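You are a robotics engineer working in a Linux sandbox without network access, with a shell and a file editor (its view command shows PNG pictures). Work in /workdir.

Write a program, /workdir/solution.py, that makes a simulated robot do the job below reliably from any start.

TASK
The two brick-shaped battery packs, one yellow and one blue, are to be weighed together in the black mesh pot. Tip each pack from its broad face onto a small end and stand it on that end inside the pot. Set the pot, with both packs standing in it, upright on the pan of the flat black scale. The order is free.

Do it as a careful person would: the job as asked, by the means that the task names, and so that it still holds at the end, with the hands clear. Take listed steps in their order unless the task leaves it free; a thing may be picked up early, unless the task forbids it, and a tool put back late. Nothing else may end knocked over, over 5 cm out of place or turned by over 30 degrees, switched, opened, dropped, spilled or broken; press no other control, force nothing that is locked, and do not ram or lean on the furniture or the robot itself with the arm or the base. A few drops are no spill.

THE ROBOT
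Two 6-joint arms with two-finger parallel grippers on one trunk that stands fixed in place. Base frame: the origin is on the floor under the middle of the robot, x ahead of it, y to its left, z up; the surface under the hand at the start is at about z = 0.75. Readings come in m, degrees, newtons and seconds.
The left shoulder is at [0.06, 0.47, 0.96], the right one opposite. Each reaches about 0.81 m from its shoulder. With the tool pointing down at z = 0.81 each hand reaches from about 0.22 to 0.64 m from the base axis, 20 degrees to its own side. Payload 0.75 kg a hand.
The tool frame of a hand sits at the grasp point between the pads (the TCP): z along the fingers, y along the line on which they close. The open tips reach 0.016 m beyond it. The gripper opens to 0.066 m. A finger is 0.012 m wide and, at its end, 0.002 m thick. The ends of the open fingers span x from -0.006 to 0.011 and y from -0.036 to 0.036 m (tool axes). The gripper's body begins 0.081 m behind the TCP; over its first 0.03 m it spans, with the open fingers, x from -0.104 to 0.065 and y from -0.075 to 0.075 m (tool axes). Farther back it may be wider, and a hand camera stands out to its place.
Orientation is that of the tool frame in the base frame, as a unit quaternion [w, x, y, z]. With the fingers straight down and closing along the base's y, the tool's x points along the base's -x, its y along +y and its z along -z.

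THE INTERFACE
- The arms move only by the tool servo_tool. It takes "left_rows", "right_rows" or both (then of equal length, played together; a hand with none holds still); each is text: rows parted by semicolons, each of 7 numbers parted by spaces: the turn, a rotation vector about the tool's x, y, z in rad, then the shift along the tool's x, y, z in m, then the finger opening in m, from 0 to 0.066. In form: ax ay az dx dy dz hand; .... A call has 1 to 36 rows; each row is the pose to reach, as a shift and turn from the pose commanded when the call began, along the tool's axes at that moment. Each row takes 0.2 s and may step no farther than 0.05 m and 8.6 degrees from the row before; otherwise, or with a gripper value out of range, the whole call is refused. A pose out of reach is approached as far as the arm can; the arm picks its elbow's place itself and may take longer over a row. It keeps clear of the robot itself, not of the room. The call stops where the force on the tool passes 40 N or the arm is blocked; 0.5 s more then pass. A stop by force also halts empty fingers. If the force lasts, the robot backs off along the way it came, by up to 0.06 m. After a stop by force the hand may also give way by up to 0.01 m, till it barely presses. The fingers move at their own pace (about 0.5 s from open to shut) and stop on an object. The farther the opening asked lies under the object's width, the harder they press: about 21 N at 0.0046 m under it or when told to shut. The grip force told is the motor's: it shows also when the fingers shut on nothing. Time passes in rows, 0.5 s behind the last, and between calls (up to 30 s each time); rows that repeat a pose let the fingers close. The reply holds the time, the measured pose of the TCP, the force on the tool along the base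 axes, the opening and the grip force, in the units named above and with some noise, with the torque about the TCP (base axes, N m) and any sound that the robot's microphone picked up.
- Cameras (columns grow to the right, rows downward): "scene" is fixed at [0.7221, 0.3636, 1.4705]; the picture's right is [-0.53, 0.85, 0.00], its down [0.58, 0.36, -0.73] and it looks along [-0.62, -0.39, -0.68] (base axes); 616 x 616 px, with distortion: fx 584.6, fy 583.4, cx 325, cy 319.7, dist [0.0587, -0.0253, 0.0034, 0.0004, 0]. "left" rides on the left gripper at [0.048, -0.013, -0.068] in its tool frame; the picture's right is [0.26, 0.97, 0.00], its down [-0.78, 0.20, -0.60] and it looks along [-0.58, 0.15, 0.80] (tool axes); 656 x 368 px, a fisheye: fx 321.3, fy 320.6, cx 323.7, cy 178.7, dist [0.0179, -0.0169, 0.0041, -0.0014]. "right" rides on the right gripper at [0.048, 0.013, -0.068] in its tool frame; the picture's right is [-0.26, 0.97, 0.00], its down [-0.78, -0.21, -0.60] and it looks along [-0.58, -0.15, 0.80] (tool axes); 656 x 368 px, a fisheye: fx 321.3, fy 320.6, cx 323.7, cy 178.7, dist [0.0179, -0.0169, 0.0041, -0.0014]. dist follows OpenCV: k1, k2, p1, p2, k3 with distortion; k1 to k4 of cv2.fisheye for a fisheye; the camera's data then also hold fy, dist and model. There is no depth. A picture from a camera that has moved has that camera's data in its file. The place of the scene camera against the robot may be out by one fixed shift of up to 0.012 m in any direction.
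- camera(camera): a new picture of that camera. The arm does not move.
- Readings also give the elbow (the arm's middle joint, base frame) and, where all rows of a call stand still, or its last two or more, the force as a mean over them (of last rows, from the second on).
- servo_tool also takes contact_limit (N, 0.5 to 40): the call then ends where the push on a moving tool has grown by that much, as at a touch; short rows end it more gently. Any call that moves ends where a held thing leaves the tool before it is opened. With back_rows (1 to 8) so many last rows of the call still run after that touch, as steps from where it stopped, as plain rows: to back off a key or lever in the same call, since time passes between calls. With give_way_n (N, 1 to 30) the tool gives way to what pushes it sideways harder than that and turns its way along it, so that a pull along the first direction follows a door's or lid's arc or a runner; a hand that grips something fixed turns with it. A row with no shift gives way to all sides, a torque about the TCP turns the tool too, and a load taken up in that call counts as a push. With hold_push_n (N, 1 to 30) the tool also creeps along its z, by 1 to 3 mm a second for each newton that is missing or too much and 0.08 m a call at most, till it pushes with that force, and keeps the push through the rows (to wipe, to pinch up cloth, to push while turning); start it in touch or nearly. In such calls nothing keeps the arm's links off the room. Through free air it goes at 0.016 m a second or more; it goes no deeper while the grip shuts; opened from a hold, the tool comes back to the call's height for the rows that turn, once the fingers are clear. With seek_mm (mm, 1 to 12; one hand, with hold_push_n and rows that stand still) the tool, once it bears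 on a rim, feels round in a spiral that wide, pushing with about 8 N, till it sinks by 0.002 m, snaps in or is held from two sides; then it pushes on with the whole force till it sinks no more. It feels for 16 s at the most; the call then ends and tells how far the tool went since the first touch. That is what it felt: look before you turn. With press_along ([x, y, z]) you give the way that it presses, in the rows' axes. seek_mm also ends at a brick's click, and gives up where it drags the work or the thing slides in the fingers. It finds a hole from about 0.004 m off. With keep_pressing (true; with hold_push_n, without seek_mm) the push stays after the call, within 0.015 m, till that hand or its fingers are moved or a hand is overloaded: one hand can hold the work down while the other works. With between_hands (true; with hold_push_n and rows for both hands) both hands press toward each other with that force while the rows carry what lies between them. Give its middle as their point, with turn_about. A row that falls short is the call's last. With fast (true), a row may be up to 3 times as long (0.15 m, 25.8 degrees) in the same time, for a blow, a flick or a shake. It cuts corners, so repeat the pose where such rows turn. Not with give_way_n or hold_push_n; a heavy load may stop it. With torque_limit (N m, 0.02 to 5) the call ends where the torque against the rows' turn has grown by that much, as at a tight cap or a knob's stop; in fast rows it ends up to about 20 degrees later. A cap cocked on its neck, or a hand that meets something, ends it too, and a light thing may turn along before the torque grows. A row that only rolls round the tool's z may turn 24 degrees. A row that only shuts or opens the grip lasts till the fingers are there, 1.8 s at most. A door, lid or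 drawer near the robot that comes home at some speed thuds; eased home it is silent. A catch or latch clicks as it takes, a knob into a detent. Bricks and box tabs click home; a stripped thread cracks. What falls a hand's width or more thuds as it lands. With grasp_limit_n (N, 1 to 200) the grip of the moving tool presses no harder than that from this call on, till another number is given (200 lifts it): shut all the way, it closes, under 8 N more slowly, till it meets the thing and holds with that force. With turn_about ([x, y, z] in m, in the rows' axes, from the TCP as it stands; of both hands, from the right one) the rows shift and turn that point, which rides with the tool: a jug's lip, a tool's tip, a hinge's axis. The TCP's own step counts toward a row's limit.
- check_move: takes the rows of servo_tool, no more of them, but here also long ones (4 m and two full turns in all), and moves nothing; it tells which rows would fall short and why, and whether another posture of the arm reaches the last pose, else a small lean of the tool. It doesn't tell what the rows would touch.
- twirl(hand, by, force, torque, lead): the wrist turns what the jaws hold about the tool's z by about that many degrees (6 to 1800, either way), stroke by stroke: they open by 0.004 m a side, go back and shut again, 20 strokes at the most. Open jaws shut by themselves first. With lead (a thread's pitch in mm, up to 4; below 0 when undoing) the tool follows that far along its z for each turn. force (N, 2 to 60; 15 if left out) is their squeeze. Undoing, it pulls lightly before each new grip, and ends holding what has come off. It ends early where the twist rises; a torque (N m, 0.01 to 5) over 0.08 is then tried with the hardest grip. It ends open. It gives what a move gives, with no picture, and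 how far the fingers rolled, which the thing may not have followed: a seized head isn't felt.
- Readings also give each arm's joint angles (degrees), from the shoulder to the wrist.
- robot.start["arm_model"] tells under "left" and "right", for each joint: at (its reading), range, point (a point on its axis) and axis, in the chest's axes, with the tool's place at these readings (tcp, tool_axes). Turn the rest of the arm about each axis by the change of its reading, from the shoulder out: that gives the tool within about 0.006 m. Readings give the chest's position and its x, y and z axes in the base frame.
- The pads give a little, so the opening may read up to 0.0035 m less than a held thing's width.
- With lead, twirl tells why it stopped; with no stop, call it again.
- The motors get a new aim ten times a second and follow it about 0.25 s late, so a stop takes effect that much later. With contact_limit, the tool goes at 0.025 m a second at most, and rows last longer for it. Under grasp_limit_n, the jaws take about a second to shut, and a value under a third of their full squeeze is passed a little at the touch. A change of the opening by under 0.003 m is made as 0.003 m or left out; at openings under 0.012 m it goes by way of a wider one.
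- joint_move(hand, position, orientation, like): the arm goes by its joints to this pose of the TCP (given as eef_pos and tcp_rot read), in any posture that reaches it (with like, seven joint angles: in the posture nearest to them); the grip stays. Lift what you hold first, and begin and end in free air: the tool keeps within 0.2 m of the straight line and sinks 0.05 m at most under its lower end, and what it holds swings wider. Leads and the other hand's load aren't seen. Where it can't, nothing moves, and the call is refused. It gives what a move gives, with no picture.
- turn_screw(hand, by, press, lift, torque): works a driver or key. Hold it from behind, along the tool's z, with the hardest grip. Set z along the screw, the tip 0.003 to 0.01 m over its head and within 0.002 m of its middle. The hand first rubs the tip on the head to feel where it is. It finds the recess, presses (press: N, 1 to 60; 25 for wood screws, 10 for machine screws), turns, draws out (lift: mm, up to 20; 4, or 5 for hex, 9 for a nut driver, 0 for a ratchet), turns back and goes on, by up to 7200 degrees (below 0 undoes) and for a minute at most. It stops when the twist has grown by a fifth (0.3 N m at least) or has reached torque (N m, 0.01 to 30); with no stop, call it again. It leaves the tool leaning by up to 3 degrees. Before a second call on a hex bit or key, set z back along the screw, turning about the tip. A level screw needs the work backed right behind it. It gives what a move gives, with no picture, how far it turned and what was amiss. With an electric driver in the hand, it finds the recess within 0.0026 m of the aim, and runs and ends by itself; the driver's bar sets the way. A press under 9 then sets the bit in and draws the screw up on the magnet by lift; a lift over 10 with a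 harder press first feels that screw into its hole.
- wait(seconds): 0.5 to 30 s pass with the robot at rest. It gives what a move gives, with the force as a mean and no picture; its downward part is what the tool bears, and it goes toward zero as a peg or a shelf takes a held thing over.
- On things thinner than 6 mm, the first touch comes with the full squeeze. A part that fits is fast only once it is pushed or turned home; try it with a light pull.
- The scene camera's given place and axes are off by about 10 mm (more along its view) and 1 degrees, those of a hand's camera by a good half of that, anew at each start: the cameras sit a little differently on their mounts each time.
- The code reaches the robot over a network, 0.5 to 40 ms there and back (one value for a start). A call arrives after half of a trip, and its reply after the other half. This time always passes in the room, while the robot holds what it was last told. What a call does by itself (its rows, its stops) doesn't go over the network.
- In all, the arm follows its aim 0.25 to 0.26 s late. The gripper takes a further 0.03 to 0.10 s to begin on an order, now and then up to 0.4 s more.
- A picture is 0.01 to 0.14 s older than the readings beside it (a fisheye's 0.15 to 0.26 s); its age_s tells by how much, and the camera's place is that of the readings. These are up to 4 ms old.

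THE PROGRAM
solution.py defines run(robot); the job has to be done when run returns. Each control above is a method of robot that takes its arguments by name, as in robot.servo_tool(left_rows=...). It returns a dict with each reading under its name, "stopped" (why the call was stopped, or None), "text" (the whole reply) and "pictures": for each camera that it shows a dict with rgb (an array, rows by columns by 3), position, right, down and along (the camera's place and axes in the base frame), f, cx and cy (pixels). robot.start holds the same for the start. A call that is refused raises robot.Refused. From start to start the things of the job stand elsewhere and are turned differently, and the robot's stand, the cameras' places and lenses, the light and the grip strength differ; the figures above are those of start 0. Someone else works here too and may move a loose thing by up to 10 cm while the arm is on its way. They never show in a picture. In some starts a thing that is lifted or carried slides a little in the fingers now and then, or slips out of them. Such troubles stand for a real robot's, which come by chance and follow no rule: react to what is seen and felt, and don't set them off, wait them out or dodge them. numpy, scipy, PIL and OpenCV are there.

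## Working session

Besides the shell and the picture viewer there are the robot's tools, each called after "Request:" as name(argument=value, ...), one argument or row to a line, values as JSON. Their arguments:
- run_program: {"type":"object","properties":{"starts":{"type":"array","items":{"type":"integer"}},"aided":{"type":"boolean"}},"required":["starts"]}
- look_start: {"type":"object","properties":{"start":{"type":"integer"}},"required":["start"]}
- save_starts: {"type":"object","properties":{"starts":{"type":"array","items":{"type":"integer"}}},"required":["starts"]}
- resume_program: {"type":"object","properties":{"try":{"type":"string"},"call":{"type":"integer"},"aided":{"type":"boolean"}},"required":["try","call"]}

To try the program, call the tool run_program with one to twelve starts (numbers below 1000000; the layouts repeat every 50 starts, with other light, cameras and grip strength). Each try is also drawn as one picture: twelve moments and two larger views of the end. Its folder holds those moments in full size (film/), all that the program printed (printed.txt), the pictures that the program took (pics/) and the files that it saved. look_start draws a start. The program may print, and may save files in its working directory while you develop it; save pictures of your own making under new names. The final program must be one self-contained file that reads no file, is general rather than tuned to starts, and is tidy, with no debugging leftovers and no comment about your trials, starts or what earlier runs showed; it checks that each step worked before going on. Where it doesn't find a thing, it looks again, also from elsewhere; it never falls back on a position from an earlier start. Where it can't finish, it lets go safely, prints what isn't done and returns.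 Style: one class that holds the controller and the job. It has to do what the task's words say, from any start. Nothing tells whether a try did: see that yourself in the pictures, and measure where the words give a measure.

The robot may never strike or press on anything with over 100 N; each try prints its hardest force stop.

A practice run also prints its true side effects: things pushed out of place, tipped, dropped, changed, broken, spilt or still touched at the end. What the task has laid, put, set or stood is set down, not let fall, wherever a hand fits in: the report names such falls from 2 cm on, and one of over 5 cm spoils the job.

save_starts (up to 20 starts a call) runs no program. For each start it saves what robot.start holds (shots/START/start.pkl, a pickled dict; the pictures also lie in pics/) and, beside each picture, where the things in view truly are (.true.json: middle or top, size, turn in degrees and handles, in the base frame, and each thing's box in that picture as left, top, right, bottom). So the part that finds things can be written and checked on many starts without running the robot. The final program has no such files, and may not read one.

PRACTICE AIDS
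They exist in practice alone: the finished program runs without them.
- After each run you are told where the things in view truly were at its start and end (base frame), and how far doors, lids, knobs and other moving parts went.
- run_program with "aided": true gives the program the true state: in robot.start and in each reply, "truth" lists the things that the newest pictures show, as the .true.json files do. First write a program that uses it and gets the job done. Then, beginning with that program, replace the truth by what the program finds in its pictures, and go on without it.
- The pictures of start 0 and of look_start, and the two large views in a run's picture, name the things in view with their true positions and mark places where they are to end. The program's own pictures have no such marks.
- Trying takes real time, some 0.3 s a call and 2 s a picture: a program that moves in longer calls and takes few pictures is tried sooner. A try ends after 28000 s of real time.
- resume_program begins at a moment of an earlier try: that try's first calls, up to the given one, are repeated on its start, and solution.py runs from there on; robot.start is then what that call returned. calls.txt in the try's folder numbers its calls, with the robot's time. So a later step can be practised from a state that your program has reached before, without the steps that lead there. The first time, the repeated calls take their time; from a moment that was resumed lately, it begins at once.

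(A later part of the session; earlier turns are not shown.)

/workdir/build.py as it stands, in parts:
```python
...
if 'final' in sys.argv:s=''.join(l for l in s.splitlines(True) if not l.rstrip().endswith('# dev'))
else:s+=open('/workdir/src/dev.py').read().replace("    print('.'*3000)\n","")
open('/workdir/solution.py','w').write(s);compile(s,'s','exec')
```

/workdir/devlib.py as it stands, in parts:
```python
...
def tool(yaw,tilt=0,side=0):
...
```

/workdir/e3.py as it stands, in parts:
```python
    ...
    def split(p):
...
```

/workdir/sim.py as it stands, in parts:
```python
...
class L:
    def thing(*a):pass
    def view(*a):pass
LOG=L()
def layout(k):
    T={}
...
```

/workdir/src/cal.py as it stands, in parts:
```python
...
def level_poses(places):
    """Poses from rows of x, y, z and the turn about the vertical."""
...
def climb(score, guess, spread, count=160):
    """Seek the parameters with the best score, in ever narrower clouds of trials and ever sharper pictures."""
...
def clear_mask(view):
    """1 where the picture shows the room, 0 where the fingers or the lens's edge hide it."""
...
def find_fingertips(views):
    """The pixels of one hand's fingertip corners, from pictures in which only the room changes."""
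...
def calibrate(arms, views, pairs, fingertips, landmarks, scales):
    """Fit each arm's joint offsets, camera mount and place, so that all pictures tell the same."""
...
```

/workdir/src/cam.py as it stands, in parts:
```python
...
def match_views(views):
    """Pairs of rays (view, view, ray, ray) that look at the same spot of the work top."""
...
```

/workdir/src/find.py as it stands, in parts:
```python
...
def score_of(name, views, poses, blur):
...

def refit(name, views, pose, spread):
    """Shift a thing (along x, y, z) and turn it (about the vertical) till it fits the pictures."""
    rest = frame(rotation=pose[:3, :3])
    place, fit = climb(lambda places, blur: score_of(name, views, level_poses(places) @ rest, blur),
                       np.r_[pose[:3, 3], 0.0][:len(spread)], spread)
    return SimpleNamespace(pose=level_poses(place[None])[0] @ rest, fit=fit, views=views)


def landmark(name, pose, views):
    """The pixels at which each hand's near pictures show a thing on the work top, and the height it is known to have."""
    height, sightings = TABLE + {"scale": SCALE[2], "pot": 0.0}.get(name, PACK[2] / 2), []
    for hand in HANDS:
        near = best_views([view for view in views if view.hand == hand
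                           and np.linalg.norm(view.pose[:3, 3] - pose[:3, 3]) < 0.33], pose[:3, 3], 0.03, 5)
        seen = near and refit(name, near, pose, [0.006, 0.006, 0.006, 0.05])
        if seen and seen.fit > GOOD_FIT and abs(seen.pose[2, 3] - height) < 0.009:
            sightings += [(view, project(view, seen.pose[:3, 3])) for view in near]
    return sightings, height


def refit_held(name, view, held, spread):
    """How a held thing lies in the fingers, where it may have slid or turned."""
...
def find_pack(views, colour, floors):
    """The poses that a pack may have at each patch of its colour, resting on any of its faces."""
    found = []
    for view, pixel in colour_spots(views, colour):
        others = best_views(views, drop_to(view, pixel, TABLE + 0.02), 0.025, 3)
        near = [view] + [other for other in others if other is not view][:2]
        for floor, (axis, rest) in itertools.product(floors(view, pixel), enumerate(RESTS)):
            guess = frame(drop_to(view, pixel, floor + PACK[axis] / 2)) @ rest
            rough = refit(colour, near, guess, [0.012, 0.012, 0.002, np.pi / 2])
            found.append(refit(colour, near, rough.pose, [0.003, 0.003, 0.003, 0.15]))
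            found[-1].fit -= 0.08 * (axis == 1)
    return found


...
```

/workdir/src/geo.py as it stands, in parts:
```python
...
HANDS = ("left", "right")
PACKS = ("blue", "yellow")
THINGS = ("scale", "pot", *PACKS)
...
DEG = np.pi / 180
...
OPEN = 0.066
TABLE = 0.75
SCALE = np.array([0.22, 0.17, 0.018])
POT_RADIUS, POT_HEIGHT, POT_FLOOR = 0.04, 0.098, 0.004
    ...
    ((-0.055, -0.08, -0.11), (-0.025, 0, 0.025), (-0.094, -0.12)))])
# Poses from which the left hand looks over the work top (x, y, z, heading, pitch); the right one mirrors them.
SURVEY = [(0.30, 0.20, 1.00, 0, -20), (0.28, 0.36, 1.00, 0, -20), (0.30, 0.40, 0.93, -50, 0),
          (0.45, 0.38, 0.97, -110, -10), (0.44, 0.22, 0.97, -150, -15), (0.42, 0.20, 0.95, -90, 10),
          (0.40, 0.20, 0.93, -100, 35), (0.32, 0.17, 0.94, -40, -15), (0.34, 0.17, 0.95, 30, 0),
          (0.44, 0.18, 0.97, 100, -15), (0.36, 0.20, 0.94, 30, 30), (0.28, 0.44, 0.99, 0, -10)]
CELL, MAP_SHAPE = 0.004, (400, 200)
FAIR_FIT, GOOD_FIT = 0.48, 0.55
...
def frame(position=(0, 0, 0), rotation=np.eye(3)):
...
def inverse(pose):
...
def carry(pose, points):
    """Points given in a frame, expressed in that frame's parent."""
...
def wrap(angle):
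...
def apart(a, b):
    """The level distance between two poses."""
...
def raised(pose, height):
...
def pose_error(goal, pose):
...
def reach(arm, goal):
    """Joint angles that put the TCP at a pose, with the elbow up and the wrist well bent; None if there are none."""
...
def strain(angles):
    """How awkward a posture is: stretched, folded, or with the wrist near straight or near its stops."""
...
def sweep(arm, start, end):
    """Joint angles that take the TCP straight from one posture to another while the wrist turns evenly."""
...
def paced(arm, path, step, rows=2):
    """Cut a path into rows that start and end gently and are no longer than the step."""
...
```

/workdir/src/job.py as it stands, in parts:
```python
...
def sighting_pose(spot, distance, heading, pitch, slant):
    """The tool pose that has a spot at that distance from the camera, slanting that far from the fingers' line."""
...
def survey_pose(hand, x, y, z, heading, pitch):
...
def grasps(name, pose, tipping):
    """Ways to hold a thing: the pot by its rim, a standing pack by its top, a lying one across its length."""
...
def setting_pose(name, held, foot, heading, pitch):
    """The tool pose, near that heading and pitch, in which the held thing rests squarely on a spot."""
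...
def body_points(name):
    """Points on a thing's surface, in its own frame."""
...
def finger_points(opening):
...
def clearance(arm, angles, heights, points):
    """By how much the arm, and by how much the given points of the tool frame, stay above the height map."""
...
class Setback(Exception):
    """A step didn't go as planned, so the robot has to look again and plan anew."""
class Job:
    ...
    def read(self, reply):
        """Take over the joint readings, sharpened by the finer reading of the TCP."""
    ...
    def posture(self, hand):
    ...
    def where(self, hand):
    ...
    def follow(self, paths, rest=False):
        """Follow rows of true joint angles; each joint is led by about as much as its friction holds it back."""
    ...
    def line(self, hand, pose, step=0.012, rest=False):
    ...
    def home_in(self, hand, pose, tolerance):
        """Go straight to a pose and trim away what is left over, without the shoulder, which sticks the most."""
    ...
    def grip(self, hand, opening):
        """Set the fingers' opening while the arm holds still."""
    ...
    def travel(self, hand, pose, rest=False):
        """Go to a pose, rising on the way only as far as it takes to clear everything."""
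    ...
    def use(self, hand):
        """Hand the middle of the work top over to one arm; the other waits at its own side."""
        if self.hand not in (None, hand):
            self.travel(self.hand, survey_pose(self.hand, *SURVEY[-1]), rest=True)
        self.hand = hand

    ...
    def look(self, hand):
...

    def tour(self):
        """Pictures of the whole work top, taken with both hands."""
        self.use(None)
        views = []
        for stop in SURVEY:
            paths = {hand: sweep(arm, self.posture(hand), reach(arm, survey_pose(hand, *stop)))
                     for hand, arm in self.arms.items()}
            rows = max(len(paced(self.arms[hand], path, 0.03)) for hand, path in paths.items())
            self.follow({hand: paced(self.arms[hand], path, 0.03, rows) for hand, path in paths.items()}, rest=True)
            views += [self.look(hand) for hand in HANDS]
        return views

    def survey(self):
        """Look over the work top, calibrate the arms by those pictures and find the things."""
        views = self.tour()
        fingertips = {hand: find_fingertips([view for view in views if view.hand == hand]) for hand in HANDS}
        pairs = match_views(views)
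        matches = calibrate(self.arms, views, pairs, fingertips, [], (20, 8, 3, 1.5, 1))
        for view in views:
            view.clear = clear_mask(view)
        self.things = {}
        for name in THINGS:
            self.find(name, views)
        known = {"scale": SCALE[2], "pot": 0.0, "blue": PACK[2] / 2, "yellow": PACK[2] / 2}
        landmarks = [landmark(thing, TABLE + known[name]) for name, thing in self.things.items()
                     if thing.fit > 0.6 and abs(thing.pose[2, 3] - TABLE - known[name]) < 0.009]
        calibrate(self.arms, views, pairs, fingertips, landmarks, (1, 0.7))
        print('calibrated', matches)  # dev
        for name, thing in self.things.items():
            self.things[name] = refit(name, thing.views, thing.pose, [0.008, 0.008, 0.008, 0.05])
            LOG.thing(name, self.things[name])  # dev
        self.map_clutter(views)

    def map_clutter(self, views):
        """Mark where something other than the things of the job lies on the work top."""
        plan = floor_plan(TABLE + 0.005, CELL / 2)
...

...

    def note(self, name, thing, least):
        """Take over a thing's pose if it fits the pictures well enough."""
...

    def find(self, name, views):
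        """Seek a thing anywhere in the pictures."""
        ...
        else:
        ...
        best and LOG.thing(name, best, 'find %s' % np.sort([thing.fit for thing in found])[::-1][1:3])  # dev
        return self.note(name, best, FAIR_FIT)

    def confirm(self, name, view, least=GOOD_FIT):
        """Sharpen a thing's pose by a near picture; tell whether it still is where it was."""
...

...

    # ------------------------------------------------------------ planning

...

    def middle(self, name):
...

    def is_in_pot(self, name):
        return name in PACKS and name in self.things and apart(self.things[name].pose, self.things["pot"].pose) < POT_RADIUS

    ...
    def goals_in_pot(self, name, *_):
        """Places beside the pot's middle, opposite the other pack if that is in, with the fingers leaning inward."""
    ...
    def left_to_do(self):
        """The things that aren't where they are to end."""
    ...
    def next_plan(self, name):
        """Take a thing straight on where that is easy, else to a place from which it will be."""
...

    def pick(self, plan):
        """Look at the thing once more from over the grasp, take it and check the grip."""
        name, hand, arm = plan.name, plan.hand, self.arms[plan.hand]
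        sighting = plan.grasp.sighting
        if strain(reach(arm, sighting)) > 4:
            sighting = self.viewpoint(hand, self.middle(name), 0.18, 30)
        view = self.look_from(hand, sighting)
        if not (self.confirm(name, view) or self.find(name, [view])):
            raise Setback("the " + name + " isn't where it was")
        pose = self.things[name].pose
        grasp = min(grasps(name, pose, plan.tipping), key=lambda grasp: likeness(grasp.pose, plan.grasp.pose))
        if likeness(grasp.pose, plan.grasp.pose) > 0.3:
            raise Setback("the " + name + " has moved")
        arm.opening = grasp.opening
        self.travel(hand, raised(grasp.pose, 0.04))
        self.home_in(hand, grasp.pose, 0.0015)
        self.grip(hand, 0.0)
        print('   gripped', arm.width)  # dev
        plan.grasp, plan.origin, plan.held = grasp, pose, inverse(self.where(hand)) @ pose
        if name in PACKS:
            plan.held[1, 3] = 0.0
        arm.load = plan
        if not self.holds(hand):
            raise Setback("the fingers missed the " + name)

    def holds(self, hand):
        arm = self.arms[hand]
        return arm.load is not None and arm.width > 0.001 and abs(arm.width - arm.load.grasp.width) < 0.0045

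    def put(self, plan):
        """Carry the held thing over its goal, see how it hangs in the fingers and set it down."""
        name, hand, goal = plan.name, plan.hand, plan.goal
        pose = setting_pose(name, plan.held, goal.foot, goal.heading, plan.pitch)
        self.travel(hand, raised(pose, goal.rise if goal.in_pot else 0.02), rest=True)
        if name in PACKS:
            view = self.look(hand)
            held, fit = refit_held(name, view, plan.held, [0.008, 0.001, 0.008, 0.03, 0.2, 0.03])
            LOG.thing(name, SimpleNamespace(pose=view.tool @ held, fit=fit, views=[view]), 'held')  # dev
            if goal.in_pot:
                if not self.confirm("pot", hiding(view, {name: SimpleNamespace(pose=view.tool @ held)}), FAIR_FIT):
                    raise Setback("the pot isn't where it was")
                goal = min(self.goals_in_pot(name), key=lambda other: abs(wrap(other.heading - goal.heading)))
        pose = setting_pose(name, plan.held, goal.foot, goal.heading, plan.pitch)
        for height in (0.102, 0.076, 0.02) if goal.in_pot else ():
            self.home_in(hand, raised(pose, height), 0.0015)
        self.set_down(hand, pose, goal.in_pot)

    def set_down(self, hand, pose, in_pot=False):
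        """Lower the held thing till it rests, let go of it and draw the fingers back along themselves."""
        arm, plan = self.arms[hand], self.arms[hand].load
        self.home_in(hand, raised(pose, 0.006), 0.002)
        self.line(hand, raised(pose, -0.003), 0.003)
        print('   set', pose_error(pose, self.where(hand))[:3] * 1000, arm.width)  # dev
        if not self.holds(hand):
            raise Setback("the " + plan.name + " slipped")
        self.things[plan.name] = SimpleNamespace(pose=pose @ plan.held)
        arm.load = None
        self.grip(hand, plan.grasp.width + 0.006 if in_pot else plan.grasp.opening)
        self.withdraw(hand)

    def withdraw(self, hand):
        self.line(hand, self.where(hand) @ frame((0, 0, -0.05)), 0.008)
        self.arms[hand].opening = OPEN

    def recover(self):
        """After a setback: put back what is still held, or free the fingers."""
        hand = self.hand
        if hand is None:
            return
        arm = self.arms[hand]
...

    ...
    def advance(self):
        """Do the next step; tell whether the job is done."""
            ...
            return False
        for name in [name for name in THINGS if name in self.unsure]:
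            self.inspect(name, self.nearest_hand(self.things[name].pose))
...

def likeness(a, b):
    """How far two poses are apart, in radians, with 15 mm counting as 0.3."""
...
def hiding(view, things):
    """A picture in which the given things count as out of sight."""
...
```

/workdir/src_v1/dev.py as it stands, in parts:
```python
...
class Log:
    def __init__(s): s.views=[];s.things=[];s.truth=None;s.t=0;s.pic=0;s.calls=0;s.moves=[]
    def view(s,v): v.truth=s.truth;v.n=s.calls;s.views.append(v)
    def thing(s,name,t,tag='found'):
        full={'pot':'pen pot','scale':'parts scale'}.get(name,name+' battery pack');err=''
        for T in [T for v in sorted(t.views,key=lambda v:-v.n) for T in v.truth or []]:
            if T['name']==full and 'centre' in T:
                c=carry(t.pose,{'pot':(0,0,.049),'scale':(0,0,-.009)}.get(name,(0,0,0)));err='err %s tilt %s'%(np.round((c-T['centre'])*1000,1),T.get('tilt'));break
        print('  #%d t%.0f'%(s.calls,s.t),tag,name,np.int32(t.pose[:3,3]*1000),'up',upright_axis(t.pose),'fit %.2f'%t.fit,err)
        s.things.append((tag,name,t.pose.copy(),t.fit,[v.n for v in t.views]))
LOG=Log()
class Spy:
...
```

```bash
cd /workdir; python - <<'E'
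def sub(f,a,b,n=1):
    s=open(f).read();assert s.count(a)>=1,(f,a);open(f,'w').write(s.replace(a,b))
def between(f,a,b,new):
    s=open(f).read();i=s.index(a);j=s.index(b,i);open(f,'w').write(s[:i]+new+s[j:])
G,F,J='src/geo.py','src/find.py','src/job.py'
between(G,'# Poses from which','CELL, MAP','''# Poses from which the left hand looks over the middle and over its own side of the work top
# (x, y, z, heading, pitch); the right one mirrors them.
INNER = [(0.30, 0.20, 1.00, 0, -20), (0.44, 0.22, 0.97, -150, -15), (0.36, 0.06, 0.92, -150, -14),
         (0.42, 0.20, 0.95, -90, 10), (0.34, 0.08, 0.93, -100, 50), (0.40, 0.05, 0.93, -60, 25),
         (0.32, 0.17, 0.94, -40, -15), (0.33, 0.05, 0.97, -20, 10), (0.28, 0.00, 0.93, 0, 0),
         (0.24, 0.00, 0.99, 0, 15), (0.35, 0.02, 0.92, 30, -10), (0.42, 0.12, 0.93, 0, 40),
         (0.44, 0.18, 0.97, 100, -15), (0.34, 0.17, 0.95, 30, 0)]
OUTER = [(0.28, 0.36, 1.00, 0, -20), (0.30, 0.40, 0.93, -50, 0), (0.45, 0.38, 0.97, -110, -10),
         (0.44, 0.40, 0.92, -140, -25), (0.48, 0.42, 0.93, -30, 35), (0.48, 0.42, 1.05, -20, 10),
         (0.45, 0.38, 0.93, 0, -20), (0.30, 0.38, 0.92, 0, -28), (0.40, 0.40, 0.92, 50, -25),
         (0.38, 0.38, 0.95, 100, -5), (0.38, 0.40, 0.95, 10, 30), (0.40, 0.42, 1.08, 0, -10),
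         (0.28, 0.44, 0.95, -30, -20), (0.28, 0.44, 0.99, 0, -10)]
''')
between(F,'def refit(','def landmark','''def refit(name, views, pose, spread):
    """Shift a thing (along x, y, z) and turn it (about the vertical) till it fits the pictures."""
    rest = frame(rotation=pose[:3, :3])

    def score(places, blur):
        astray = np.maximum(np.abs(places[:, 2] - pose[2, 3]) - spread[2], 0)
        return score_of(name, views, level_poses(places) @ rest, blur) - 30 * astray

    place, fit = climb(score, np.r_[pose[:3, 3], 0.0][:len(spread)], spread)
    return SimpleNamespace(pose=level_poses(place[None])[0] @ rest, fit=fit, views=views)


''')
sub(F,'''rough = refit(colour, near, guess, [0.012, 0.012, 0.002, np.pi / 2])
            found.append(refit(colour, near, rough.pose, [0.003, 0.003, 0.003, 0.15]))
            found[-1].fit -= 0.08 * (axis == 1)''','''found.append(refit(colour, near, guess, [0.014, 0.014, 0.004, np.pi / 2]))''')
sub(J,'*SURVEY[-1]','*OUTER[-1]')
between(J,'    def tour(','    def map_clutter','''    def tour(self):
        """Pictures of the whole work top, taken with both hands, which take turns in the middle."""
        self.use(None)
        views = []
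        for stops in zip(INNER + OUTER, OUTER + INNER):
            paths = {hand: sweep(arm, self.posture(hand), reach(arm, survey_pose(hand, *stop)))
                     for (hand, arm), stop in zip(self.arms.items(), stops)}
            rows = max(len(paced(self.arms[hand], path, 0.03)) for hand, path in paths.items())
            self.hand = HANDS[stops[1] in INNER]
            self.follow({hand: paced(self.arms[hand], path, 0.03, rows) for hand, path in paths.items()}, rest=True)
            views += [self.look(hand) for hand in HANDS]
        return views

    def survey(self):
        """Look over the work top, calibrate the arms by those pictures and find the things."""
        views = self.tour()
        fingertips = {hand: find_fingertips([view for view in views if view.hand == hand]) for hand in HANDS}
        pairs = match_views(views)
        matches = calibrate(self.arms, views, pairs, fingertips, [], (20, 8, 3, 1.5, 1))
        for view in views:
            view.clear = clear_mask(view)
        self.things = {}
        for name in THINGS:
            self.find(name, views)
        landmarks = [landmark(name, thing.pose, views) for name, thing in self.things.items()]
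        calibrate(self.arms, views, pairs, fingertips, landmarks, (1, 0.7))
        print('calibrated', matches)  # dev
        for name, thing in self.things.items():
            self.things[name] = refit(name, thing.views, self.seated(name), [0.006, 0.006, 0.004, 0.05])
            LOG.thing(name, self.things[name])  # dev
        self.map_clutter(views)

''')
between(J,'    def note(','    def find(','''    def seated(self, name):
        """A thing's pose, at the height at which it rests on the work top, the scale or the pot's floor."""
        pose = self.things[name].pose
        foot = carry(pose, body_points(name))[:, 2].min() - POT_FLOOR * self.is_in_pot(name)
        return raised(pose, min(TABLE - foot, TABLE + SCALE[2] - foot, key=abs))

    def note(self, name, thing):
        """Take over a thing's new pose; what stands in the pot goes with it."""
        for pack in filter(self.is_in_pot, PACKS if name == "pot" else ()):
            self.things[pack].pose = frame(thing.pose[:3, 3] - self.things[name].pose[:3, 3]) @ self.things[pack].pose
        self.things[name] = thing

    def accept(self, name, thing, least):
        """Take over what was seen of a thing if it fits the pictures well enough."""
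        if thing is None or thing.fit < least:
            return False
        self.note(name, thing)
        self.unsure.discard(name)
        return True

''')
sub(J,'return self.note(name, best, FAIR_FIT)','return self.accept(name, best, GOOD_FIT)')
between(J,'    def confirm(','    # ------------------------------------------------------------ planning','''    def confirm(self, name, view):
        """Sharpen a thing's pose by a near picture; tell whether it still is where it was."""
        spread = {"scale": [0.008, 0.008, 0.003, 0.05], "pot": [0.01, 0.01, 0.003]}.get(name, [0.008, 0.008, 0.004, 0.4])
        seen = refit(name, [view], self.seated(name), spread)
        LOG.thing(name, seen, 'confirm')  # dev
        return self.accept(name, seen, FAIR_FIT if self.is_in_pot(name) else GOOD_FIT)

    def viewpoint(self, hands, spot, distance, slant, taken=()):
        """A hand and an easy pose from which it sees a spot at that slant, from another side than those taken."""
        heights, options = self.heights(), []
        for hand, heading, more in itertools.product(hands, np.arange(0, 360, 20) * DEG, (0, 12, 24)):
            pose = sighting_pose(spot, distance, heading, (slant + more - 26) * DEG, 26 * DEG)
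            angles = reach(self.arms[hand], pose)
            if angles is not None and min(clearance(self.arms[hand], angles, heights, finger_points(OPEN))) > 0.015:
                alike = sum(max(view.tool[:2, 0] @ pose[:2, 0], 0) for view in taken)
                effort = 0.3 * np.abs(angles - self.posture(hand)).sum() + 3 * (hand != self.hand)
                options.append((strain(angles) + effort + 3 * alike + more / 10, hand, pose))
        if not options:
            raise Setback("there is no place to look from")
        return min(options, key=lambda option: option[0])[1:]

    def look_from(self, hand, pose):
        self.use(hand)
        self.travel(hand, pose, rest=True)
        return self.look(hand)

    def inspect(self, name):
        """Look at a thing from near by; if it isn't where it was, seek it from other sides and then everywhere."""
        views = []
        for distance, slant in ((0.2, 8 if name == "pot" or self.is_in_pot(name) else 30), (0.28, 20), (0.28, 35), (0.3, 10)):
            views.append(self.look_from(*self.viewpoint(HANDS, self.middle(name), distance, slant, views)))
            if self.confirm(name, views[-1]) or self.find(name, views):
                break
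        else:
            if not self.find(name, self.tour()):
                raise Setback("the " + name + " is not to be seen")
        for other in sorted(self.unsure, key=THINGS.index):
            self.confirm(other, views[-1])

''')
sub(J,'''        return name in PACKS and name in self.things and apart(self.things[name].pose, self.things["pot"].pose) < POT_RADIUS''','''        known = name in PACKS and name in self.things and "pot" in self.things
        return known and apart(self.things[name].pose, self.things["pot"].pose) < POT_RADIUS''')
between(J,'    def pick(','    def holds','''    def pick(self, plan):
        """Look at the thing once more from over the grasp, take it and check the grip."""
        name, hand, arm = plan.name, plan.hand, self.arms[plan.hand]
        sighting = plan.grasp.sighting
        if strain(reach(arm, sighting)) > 4:
            sighting = self.viewpoint([hand], self.middle(name), 0.18, 30)[1]
        view = self.look_from(hand, sighting)
        self.unsure.add(name)
        if not (self.confirm(name, view) or self.find(name, [view])):
            raise Setback("the " + name + " isn't where it was")
        pose = self.things[name].pose
        grasp = min(grasps(name, pose, plan.tipping), key=lambda grasp: likeness(grasp.pose, plan.grasp.pose))
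        if likeness(grasp.pose, plan.grasp.pose) > 0.4:
            raise Setback("the " + name + " has moved")
        self.unsure.add(name)
        self.failed.append(grasp.pose)
        arm.opening = grasp.opening
        self.travel(hand, raised(grasp.pose, 0.04))
        self.home_in(hand, grasp.pose, 0.0015)
        self.grip(hand, 0.0)
        print('   gripped', arm.width)  # dev
        plan.grasp, plan.origin, plan.held = grasp, pose, inverse(self.where(hand)) @ pose
        if name in PACKS:
            plan.held[1, 3] = 0.0
        arm.load = plan
        if not self.holds(hand):
            raise Setback("the fingers missed the " + name)

''')
between(J,'    def put(','    def recover','''    def put(self, plan):
        """Carry the held thing over its goal, see how it hangs in the fingers and set it down."""
        name, hand, goal = plan.name, plan.hand, plan.goal
        pose = setting_pose(name, plan.held, goal.foot, goal.heading, plan.pitch)
        self.travel(hand, raised(pose, goal.rise if goal.in_pot else 0.02), rest=True)
        if not self.holds(hand):
            raise Setback("the " + name + " slipped")
        view = self.look(hand)
        LOG.held(name, view, plan.held)  # dev
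        held, fit = refit_held(name, view, plan.held, [0.008, 0.001, 0.008, 0.03, 0.2, 0.03] if name in PACKS else [.006, .003, .006, .2, .2, .03])
        LOG.thing(name, SimpleNamespace(pose=view.tool @ held, fit=fit, views=[view]), 'held')  # dev
        if goal.in_pot:
            if not self.confirm("pot", hiding(view, {name: SimpleNamespace(pose=view.tool @ held)})):
                self.unsure.add("pot")
                raise Setback("the pot isn't where it was")
            goal = min(self.goals_in_pot(name), key=lambda other: abs(wrap(other.heading - goal.heading)))
            self.unsure |= {"pot", *filter(self.is_in_pot, PACKS)}
        pose = setting_pose(name, plan.held, goal.foot, goal.heading, plan.pitch)
        for height in (0.102, 0.076, 0.02) if goal.in_pot else ():
            self.home_in(hand, raised(pose, height), 0.0015)
        self.set_down(hand, pose, goal.in_pot)

    def set_down(self, hand, pose, in_pot=False):
        """Lower the held thing till it bears the hand up, let go of it and draw the fingers back."""
        arm, plan = self.arms[hand], self.arms[hand].load
        self.home_in(hand, raised(pose, 0.008), 0.002)
        for depth in (0.002, 0.005, 0.008):
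            self.line(hand, raised(pose, -depth), 0.003)
            print('   set', depth, pose_error(pose, self.where(hand))[:3] * 1000, arm.width)  # dev
            if self.where(hand)[2, 3] > pose[2, 3] - depth + 0.0025:
                break
        if not self.holds(hand):
            raise Setback("the " + plan.name + " slipped")
        self.look(hand)  # dev
        self.note(plan.name, SimpleNamespace(pose=pose @ plan.held))
        arm.load = None
        self.grip(hand, plan.grasp.width + 0.006 if in_pot else plan.grasp.opening)
        self.withdraw(hand)

    def withdraw(self, hand):
        """Draw the fingers back along themselves, and open them only when they are clear."""
        for distance in (0.015, 0.045):
            self.line(hand, self.where(hand) @ frame((0, 0, -distance)), 0.008)
        self.look(hand)  # dev
        self.arms[hand].opening = OPEN

''')
between(J,'        for name in [name for name in THINGS if name in self.unsure]','def likeness','''        while self.unsure:
            self.inspect(min(self.unsure, key=("pot", *PACKS, "scale").index))
        if not self.left_to_do():
            return True
        plan = self.next_plan(self.left_to_do()[0])
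        self.pick(plan)
        self.put(plan)
        self.failed.pop()
        if plan.name == "pot" or len(self.left_to_do()) == 0:
            self.unsure.add("scale")
        return False

    def run(self):
        setbacks = 0
        for _ in range(30):
            try:
                self.recover()
                if setbacks > 8 or self.advance():
                    break
            except Setback as setback:
                setbacks += 1
                print("Setback:", setback)
        self.use(None)
        print("Not done: " + ", ".join(self.left_to_do()) if self.left_to_do() else "Done.")


''')
sub('sim.py','SURVEY[-1]','OUTER[-1]')
sub('sim.py',"    def view(*a):pass\n","    def view(*a):pass\n    def held(*a):pass\n")
sub('src/dev.py',"LOG=Log()","""    def held(s,name,v,held):
        s.thing(name,SimpleNamespace(pose=v.tool@held,fit=0,views=[v]),'nominal');v.held=held.copy();v.heldname=name
LOG=Log()""")
sub('src/dev.py',"    def view(s,v): v.truth=s.truth;v.n=s.calls;s.views.append(v)\n","""    def view(s,v):
        v.truth=s.truth;v.n=s.calls;s.views.append(v)
        for T in s.truth or []:
            if 'centre' in T:
                k=T['name'] if T['name'] in('pen pot','parts scale','blue battery pack','yellow battery pack') else None
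                now=(*T['centre'],T.get('tilt',0));old=s.last.get(k)
                if k and old and (np.abs(np.subtract(now,old))>[.0025,.0025,.0025,2]).any():print('      TRUE',v.n,k.split()[0],np.int32(np.round(np.array(now[:3])*1000)),'moved',np.int32(np.round(np.subtract(now,old)[:3]*1000)),'tilt',now[3])
                if k and (not old or (np.abs(np.subtract(now,old))>[.0025,.0025,.0025,2]).any()):s.last[k]=now
""")
sub('src/dev.py',"s.moves=[]\n","s.moves=[];s.last={}\n")
E
python sim.py 0 1 2 3 4 5 && python build.py
```

```text
0 OK  pot:r 0.8(368,-120) | blue:lT 1.8(270,19) | blue:rI 0.3 | yellow:rT 1.6(389,-270) | yellow:rI 0.3 565 3s []
1 OK  pot:r 1.4(368,-120) | blue:lT 1.5(300,29) | blue:rI 0.3 | yellow:rT 1.0(419,-330) | yellow:rI 0.4 573 3s []
2 OK  pot:l 1.9(289,39) | pot:r 0.4(368,-120) | blue:lT 1.8(270,19) | blue:rI 0.3 | yellow:rT 1.2(430,-439) | yellow:rI 0.4 661 6s []
3 OK  pot:l 2.1(340,39) | pot:r 0.5(418,-120) | blue:lT 1.9(319,19) | blue:rI 0.2 | yellow:rT 1.0(479,-289) | yellow:rI 0.4 676 6s []
4 OK  pot:l 2.3(340,39) | pot:r 0.5(418,-120) | blue:lT 2.3(319,19) | blue:rI 0.2 | yellow:rT 0.7(460,-389) | yellow:rI 0.4 720 6s []
5 OK  pot:r 0.6(368,-170) | blue:lT 1.7(280,29) | blue:rI 0.3 | yellow:rT 1.2(430,-439) | yellow:rI 0.4 559 3s []
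```

Request:
run_program(
  starts=[0,1,2,3],
  aided=true,
)

```text
start 0: the program did not end by itself; ended at 263 s after 127 calls; force stops 0; side effects: none; picture: runs/015_start0/film.png
truly, at the start (base frame, m): yellow battery pack middle [0.285, -0.329, 0.76], turned -138.0 degrees; pen pot top [0.244, 0.093, 0.754], turned -154.0 degrees; blue battery pack middle [0.277, 0.327, 0.76], turned -90.0 degrees; pen pot middle [0.244, 0.093, 0.799], turned -154.0 degrees; parts scale pan top [0.368, -0.12, 0.768], turned -90.0 degrees; parts scale middle [0.35, -0.12, 0.759], turned -90.0 degrees; parts scale tare button middle [0.264, -0.175, 0.769], slid to -0.0 (shut 0.0, open 0.002); orange propeller middle [0.523, -0.023, 0.753], turned 13.0 degrees; orange propeller middle [0.505, 0.025, 0.753], turned -62.0 degrees; brushless motor middle [0.499, 0.168, 0.762], turned -70.0 degrees; brushless motor middle [0.512, 0.119, 0.762], turned -25.0 degrees; brushless motor middle [0.531, 0.074, 0.762], turned -170.0 degrees; usb stick middle [0.593, -0.005, 0.754], turned -75.0 degrees; brushless motor middle [0.549, 0.166, 0.762], turned 60.0 degrees; throttle dial middle [0.682, -0.226, 0.787], turned to 0.0 degrees (shut 0.0, open 180.0); steel parts dish middle [0.638, 0.1, 0.771], turned -90.0 degrees
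truly, at the end (base frame, m): yellow battery pack middle [0.285, -0.329, 0.76], turned -138.0 degrees; pen pot top [0.37, -0.121, 0.772], turned 178.0 degrees; blue battery pack middle [0.279, 0.049, 0.785], turned -45.0 degrees; pen pot middle [0.37, -0.121, 0.817], turned 178.0 degrees; parts scale pan top [0.368, -0.12, 0.768], turned -90.0 degrees; parts scale middle [0.35, -0.12, 0.759], turned -90.0 degrees; parts scale tare button middle [0.264, -0.175, 0.769], slid to -0.0 (shut 0.0, open 0.002); brushless motor middle [0.512, 0.119, 0.762], turned -25.0 degrees; brushless motor middle [0.499, 0.168, 0.762], turned -70.0 degrees; orange propeller middle [0.505, 0.025, 0.753], turned -62.0 degrees; brushless motor middle [0.531, 0.074, 0.762], turned -170.0 degrees; orange propeller middle [0.523, -0.023, 0.753], turned 13.0 degrees; brushless motor middle [0.549, 0.166, 0.762], turned 60.0 degrees; usb stick middle [0.593, -0.005, 0.754], turned -75.0 degrees; steel parts dish middle [0.638, 0.1, 0.771], turned -90.0 degrees
truly, parts that move: parts scale tare button slides from 0 (shut) to 2 (open) mm: -0 at the start, -0 to -0 on the way, -0 at the end; throttle dial turns from 0 (shut) to 180 (open) degrees: 0 at the start, 0 to 0 on the way, 0 at the end; mouse menu button slides from 0 (shut) to 1 (open) mm: -0 at the start, -0 to -0 on the way, -0 at the end; keypad enter key slides from 0 (shut) to 1 (open) mm: -0 at the start, -0 to -0 on the way, -0 at the end; printer door turns from 0 (shut) to 115 (open) degrees: 0 at the start, 0 to 0 on the way, 0 at the end; keypad plus key slides from 0 (shut) to 1 (open) mm: -0 at the start, -0 to -0 on the way, -0 at the end; keypad point key slides from 0 (shut) to 1 (open) mm: -0 at the start, -0 to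 -0 on the way, -0 at the end; keypad zero key slides from 0 (shut) to 1 (open) mm: -0 at the start, -0 to -0 on the way, -0 at the end
6 find [] scale [ 352 -119  766] up 2 fit 0.78 err [ 2.8  0.4 -1.8] tilt 0
  #84 t136 find [0.57] pot [245  92 752] up 2 fit 0.74 err [ 1.4 -0.3  2.2] tilt 0
  #84 t136 find [0.58 0.43] blue [277 326 758] up 2 fit 0.71 err [ 0.1 -0.  -1.6] tilt 0
  #84 t136 find [0.5  0.48] yellow [ 287 -327  757] up 2 fit 0.69 err [ 2.8  1.1 -2.3] tilt 0
calibrated 6197
  #84 t136 found scale [ 352 -119  767] up 2 fit 0.78 err [ 2.8  0.7 -0.9] tilt 0
  #84 t136 found pot [245  92 752] up 2 fit 0.74 err [ 2.  -0.8  2.2] tilt 0
  #84 t136 found blue [277 326 758] up 2 fit 0.71 err [ 0.4 -0.5 -1.3] tilt 0
  #84 t136 found yellow [ 287 -328  760] up 2 fit 0.69 err [2.1 0.7 0.8] tilt 0
   plan pot ('right', 0.8, array([ 0.37, -0.12,  0.77]), 0, 10)
  #86 t170 confirm pot [245  94 750] up 2 fit 0.66 err [1.3 1.6 0.6] tilt 0
   home [-4.   0.4 -1.7] [-1.3  1.5  1.8] [ 0.8 -0.4  0.1] [ 0.2 -0.4  0.2]
   gripped 0.0041
      TRUE 93 pen [ 367 -122  833] moved [ 123 -215   34] tilt 0
  #93 t183 nominal pot [ 369 -119  784] up 2 fit 0.00 err [2.5 2.7 0.8] tilt 0
   slide pot [ 0.36 -1.31 -0.5 ] [-0.34 -0.95 -0.2 ] 0.61 [0.55]
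  #93 t183 held pot [ 370 -120  785] up 2 fit 0.61 err [2.4 1.5 1.4] tilt 0
   home [-0.9 -0.4 -1.8] [-0.3  0.1  0.1]
   set 0.002 [-1.7  -0.26 -1.94] 0.0041
      TRUE 96 pen [ 370 -121  817] moved [  3   1 -16] tilt 0
  #102 t195 confirm pot [ 374 -121  765] up 2 fit 0.63 err [ 4.8 -0.2 -3. ] tilt 0
  #102 t195 confirm scale [ 353 -119  767] up 2 fit 0.47 err [ 3.3  0.7 -0.8] tilt 0
  #104 t199 confirm scale [ 351 -118  766] up 2 fit 0.58 err [ 1.7  1.3 -1.8] tilt 0
   plan blue ('left', 7.82, array([0.28, 0.05, 0.75]), 220, 60)
   plan blue ('left', 7.02, array([0.38, 0.36, 0.75]), 280, -15)
  #107 t210 confirm blue [278 326 758] up 2 fit 0.66 err [ 1.1 -0.2 -1.7] tilt 0
   home [-2.4  1.7 -0.5] [-1. -0. -0.] [ 0.2  0.1 -0.1]
   gripped 0.0252
      TRUE 113 blue [277  51 806] moved [   0 -276   46] tilt 90
  #113 t222 nominal blue [278  49 805] up 0 fit 0.00 err [ 2.  -1.6 -0.2] tilt 90
   slide blue [ 1.55 -0.67  0.12] [-0.76  3.62  0.52] 0.6 [0.47]
  #113 t222 held blue [279  50 804] up 0 fit 0.60 err [ 2.9 -0.2 -1.4] tilt 90
   home [ 0.3 -0.1  0.7] [-0.4  0.1 -0.1]
   set 0.002 [-0.74  0.98  1.25] 0.0252
   set 0.005 [-0.87  1.13  1.23] 0.0252
      TRUE 117 blue [279  49 785] moved [  2  -2 -21] tilt 90
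  #123 t238 confirm blue [280  48 782] up 0 fit 0.76 err [ 1.5 -0.2 -2.3] tilt 90
   plan blue ('right', 0.87, array([ 0.36, -0.11,  0.77]), -42, -14)

start 1: the program ran to its end; ended at 729 s after 340 calls; force stops 0; side effects: none; picture: runs/015_start1/film.png
truly, at the start (base frame, m): yellow battery pack middle [0.352, -0.354, 0.76], turned 12.0 degrees; pen pot top [0.391, 0.054, 0.754], turned 111.0 degrees; blue battery pack middle [0.373, 0.209, 0.76], turned 38.0 degrees; pen pot middle [0.391, 0.054, 0.799], turned 111.0 degrees; parts scale pan top [0.368, -0.12, 0.768], turned -90.0 degrees; parts scale tare button middle [0.264, -0.175, 0.769], slid to -0.0 (shut 0.0, open 0.002); parts scale middle [0.35, -0.12, 0.759], turned -90.0 degrees; brushless motor middle [0.499, 0.168, 0.762], turned -70.0 degrees; brushless motor middle [0.512, 0.119, 0.762], turned -25.0 degrees; brushless motor middle [0.549, 0.166, 0.762], turned 60.0 degrees; orange propeller middle [0.505, 0.025, 0.753], turned -62.0 degrees; brushless motor middle [0.531, 0.074, 0.762], turned -170.0 degrees; orange propeller middle [0.523, -0.023, 0.753], turned 13.0 degrees; throttle dial middle [0.682, -0.226, 0.787], turned to 0.0 degrees (shut 0.0, open 180.0); usb stick middle [0.593, -0.005, 0.754], turned -75.0 degrees; steel parts dish middle [0.638, 0.1, 0.771], turned -90.0 degrees
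truly, at the end (base frame, m): yellow battery pack middle [0.455, -0.319, 0.785], turned -79.0 degrees; pen pot top [0.366, -0.119, 0.772], turned 95.0 degrees; blue battery pack middle [0.352, -0.106, 0.807], turned -19.0 degrees; pen pot middle [0.366, -0.119, 0.817], turned 95.0 degrees; parts scale pan top [0.368, -0.12, 0.768], turned -90.0 degrees; vented cover middle [0.369, 0.67, 0.796], turned -90.0 degrees; drone frame middle [0.365, 0.687, 0.78], turned -90.0 degrees; parts scale tare button middle [0.264, -0.175, 0.769], slid to -0.0 (shut 0.0, open 0.002); keypad zero key middle [0.573, 0.447, 0.755], slid to -0.0 (shut 0.0, open 0.001); right arrow key middle [0.572, 0.481, 0.755], slid to -0.0 (shut 0.0, open 0.001); keypad point key middle [0.574, 0.419, 0.755], slid to -0.0 (shut 0.0, open 0.001); down arrow key middle [0.571, 0.5, 0.755], slid to -0.0 (shut 0.0, open 0.001); left arrow key middle [0.571, 0.518, 0.755], slid to -0.0 (shut 0.0, open 0.001); keypad enter key middle [0.584, 0.401, 0.756], slid to -0.0 (shut 0.0, open 0.001); right control key middle [0.569, 0.548, 0.755], slid to -0.0 (shut 0.0, open 0.001); keypad one key middle [0.591, 0.457, 0.756], slid to -0.0 (shut 0.0, open 0.001)
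truly, parts that move: parts scale tare button slides from 0 (shut) to 2 (open) mm: -0 at the start, -0 to -0 on the way, -0 at the end; throttle dial turns from 0 (shut) to 180 (open) degrees: 0 at the start, 0 to 0 on the way, 0 at the end; keypad enter key slides from 0 (shut) to 1 (open) mm: -0 at the start, -0 to -0 on the way, -0 at the end; mouse menu button slides from 0 (shut) to 1 (open) mm: -0 at the start, -0 to -0 on the way, -0 at the end; printer door turns from 0 (shut) to 115 (open) degrees: 0 at the start, 0 to 0 on the way, 0 at the end; keypad point key slides from 0 (shut) to 1 (open) mm: -0 at the start, -0 to -0 on the way, -0 at the end; keypad zero key slides from 0 (shut) to 1 (open) mm: -0 at the start, -0 to -0 on the way, -0 at the end; right arrow key slides from 0 (shut) to 1 (open) mm: -0 at the start, -0 to -0 on the way, -0 at the end
E 292 yellow [ 452 -321  806] moved [100  33  46] tilt 95
  #292 t623 nominal yellow [ 447 -324  805] up 0 fit 0.00 err [-4.1 -3.3 -0.4] tilt 95
   slide yellow [ 1.4  -0.11  0.21] [-0.08 -3.37  0.  ] 0.56 [0.4]
  #292 t623 held yellow [ 447 -323  804] up 0 fit 0.56 err [-4.1 -2.9 -1.9] tilt 95
   home [ 0.7 -0.3  3.7] [ 2.8 -0.   0.1] [ 0.1 -2.4 -0. ] [ 2.2 -2.5 -1.1] [-1.3 -0.2 -1.2]
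   set 0.002 [-1.33 -2.55 -0.04] 0.0251
   set 0.005 [-2.11 -4.7   0.74] 0.0251
      TRUE 300 yellow [ 455 -322  785] moved [  3  -1 -21] tilt 93
      TRUE 304 yellow [ 455 -320  785] moved [0 2 0] tilt 90
  #306 t645 confirm yellow [ 450 -321  781] up 0 fit 0.66 err [-4.1 -1.1 -3.3] tilt 90
   plan yellow ('right', 0.41, array([ 0.38, -0.13,  0.78]), 141, -14)
  #308 t652 confirm yellow [ 452 -321  782] up 0 fit 0.75 err [-2.8 -1.5 -2.6] tilt 90
   home [ 0.3 -1.2 -0.3] [-0.6  0.   0.3]
   gripped 0.0192
      TRUE 313 yellow [ 380 -130  928] moved [-75 190 143] tilt 90
  #313 t666 nominal yellow [ 374 -131  925] up 0 fit 0.00 err [-5.1 -1.1 -2.5] tilt 90
   slide yellow [ 6.79 -0.73 -0.33] [ 0.44 -5.47 -2.4 ] 0.49 [0.36]
  #313 t666 held yellow [ 378 -133  927] up 0 fit 0.49 err [-1.5 -3.2 -0.4] tilt 90
  #313 t666 confirm pot [ 360 -121  767] up 2 fit 0.45 err [-5.7 -2.1 -0.4] tilt 0
Setback: the pot isn't where it was
   home [ 0.7 -0.8  2.7] [-0.4 -0.5 -0.1]
   set 0.002 [-0.09 -0.33  0.48] 0.0189
   set 0.005 [-0.24 -0.42  0.61] 0.0189
      TRUE 318 yellow [ 455 -321  785] moved [  75 -191 -143] tilt 90
  #324 t689 confirm pot [ 361 -120  770] up 2 fit 0.69 err [-4.  -1.9  3. ] tilt 0
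  #324 t689 confirm yellow [ 451 -324  781] up 0 fit 0.70 err [-3.1 -3.3 -4. ] tilt 90
   plan yellow ('right', 2.4, array([ 0.38, -0.13,  0.77]), 141, -14)
  #326 t694 confirm yellow [ 451 -322  782] up 0 fit 0.75 err [-3.2 -1.  -2.4] tilt 90
   home [ 0.  -1.4  0.3] [-0.5  0.1  0.1]
   gripped 0.0189
      TRUE 331 yellow [ 379 -132  925] moved [-76 189 140] tilt 90
  #331 t708 nominal yellow [ 374 -134  922] up 0 fit 0.00 err [-4.1 -2.2 -2.2] tilt 90
   slide yellow [ 6.12 -0.71  0.75] [ 0.46 -2.16 -1.94] 0.49 [0.33]
  #331 t708 held yellow [ 379 -137  923] up 0 fit 0.49 err [ 0.4 -5.  -1.5] tilt 90
  #331 t708 confirm pot [ 363 -120  771] up 2 fit 0.46 err [-2.7 -1.7  3. ] tilt 0
Setback: the pot isn't where it was
   home [-0.1 -1.2  0.6] [-0.3  0.1  0.5]
   set 0.002 [-1.04 -1.69 -6.74] 0.0189
      TRUE 335 yellow [ 455 -319  785] moved [  76 -187 -140] tilt 91
Not done: yellow

start 2: the simulator could not run this start; take another

start 3: the simulator could not run this start; take another
```

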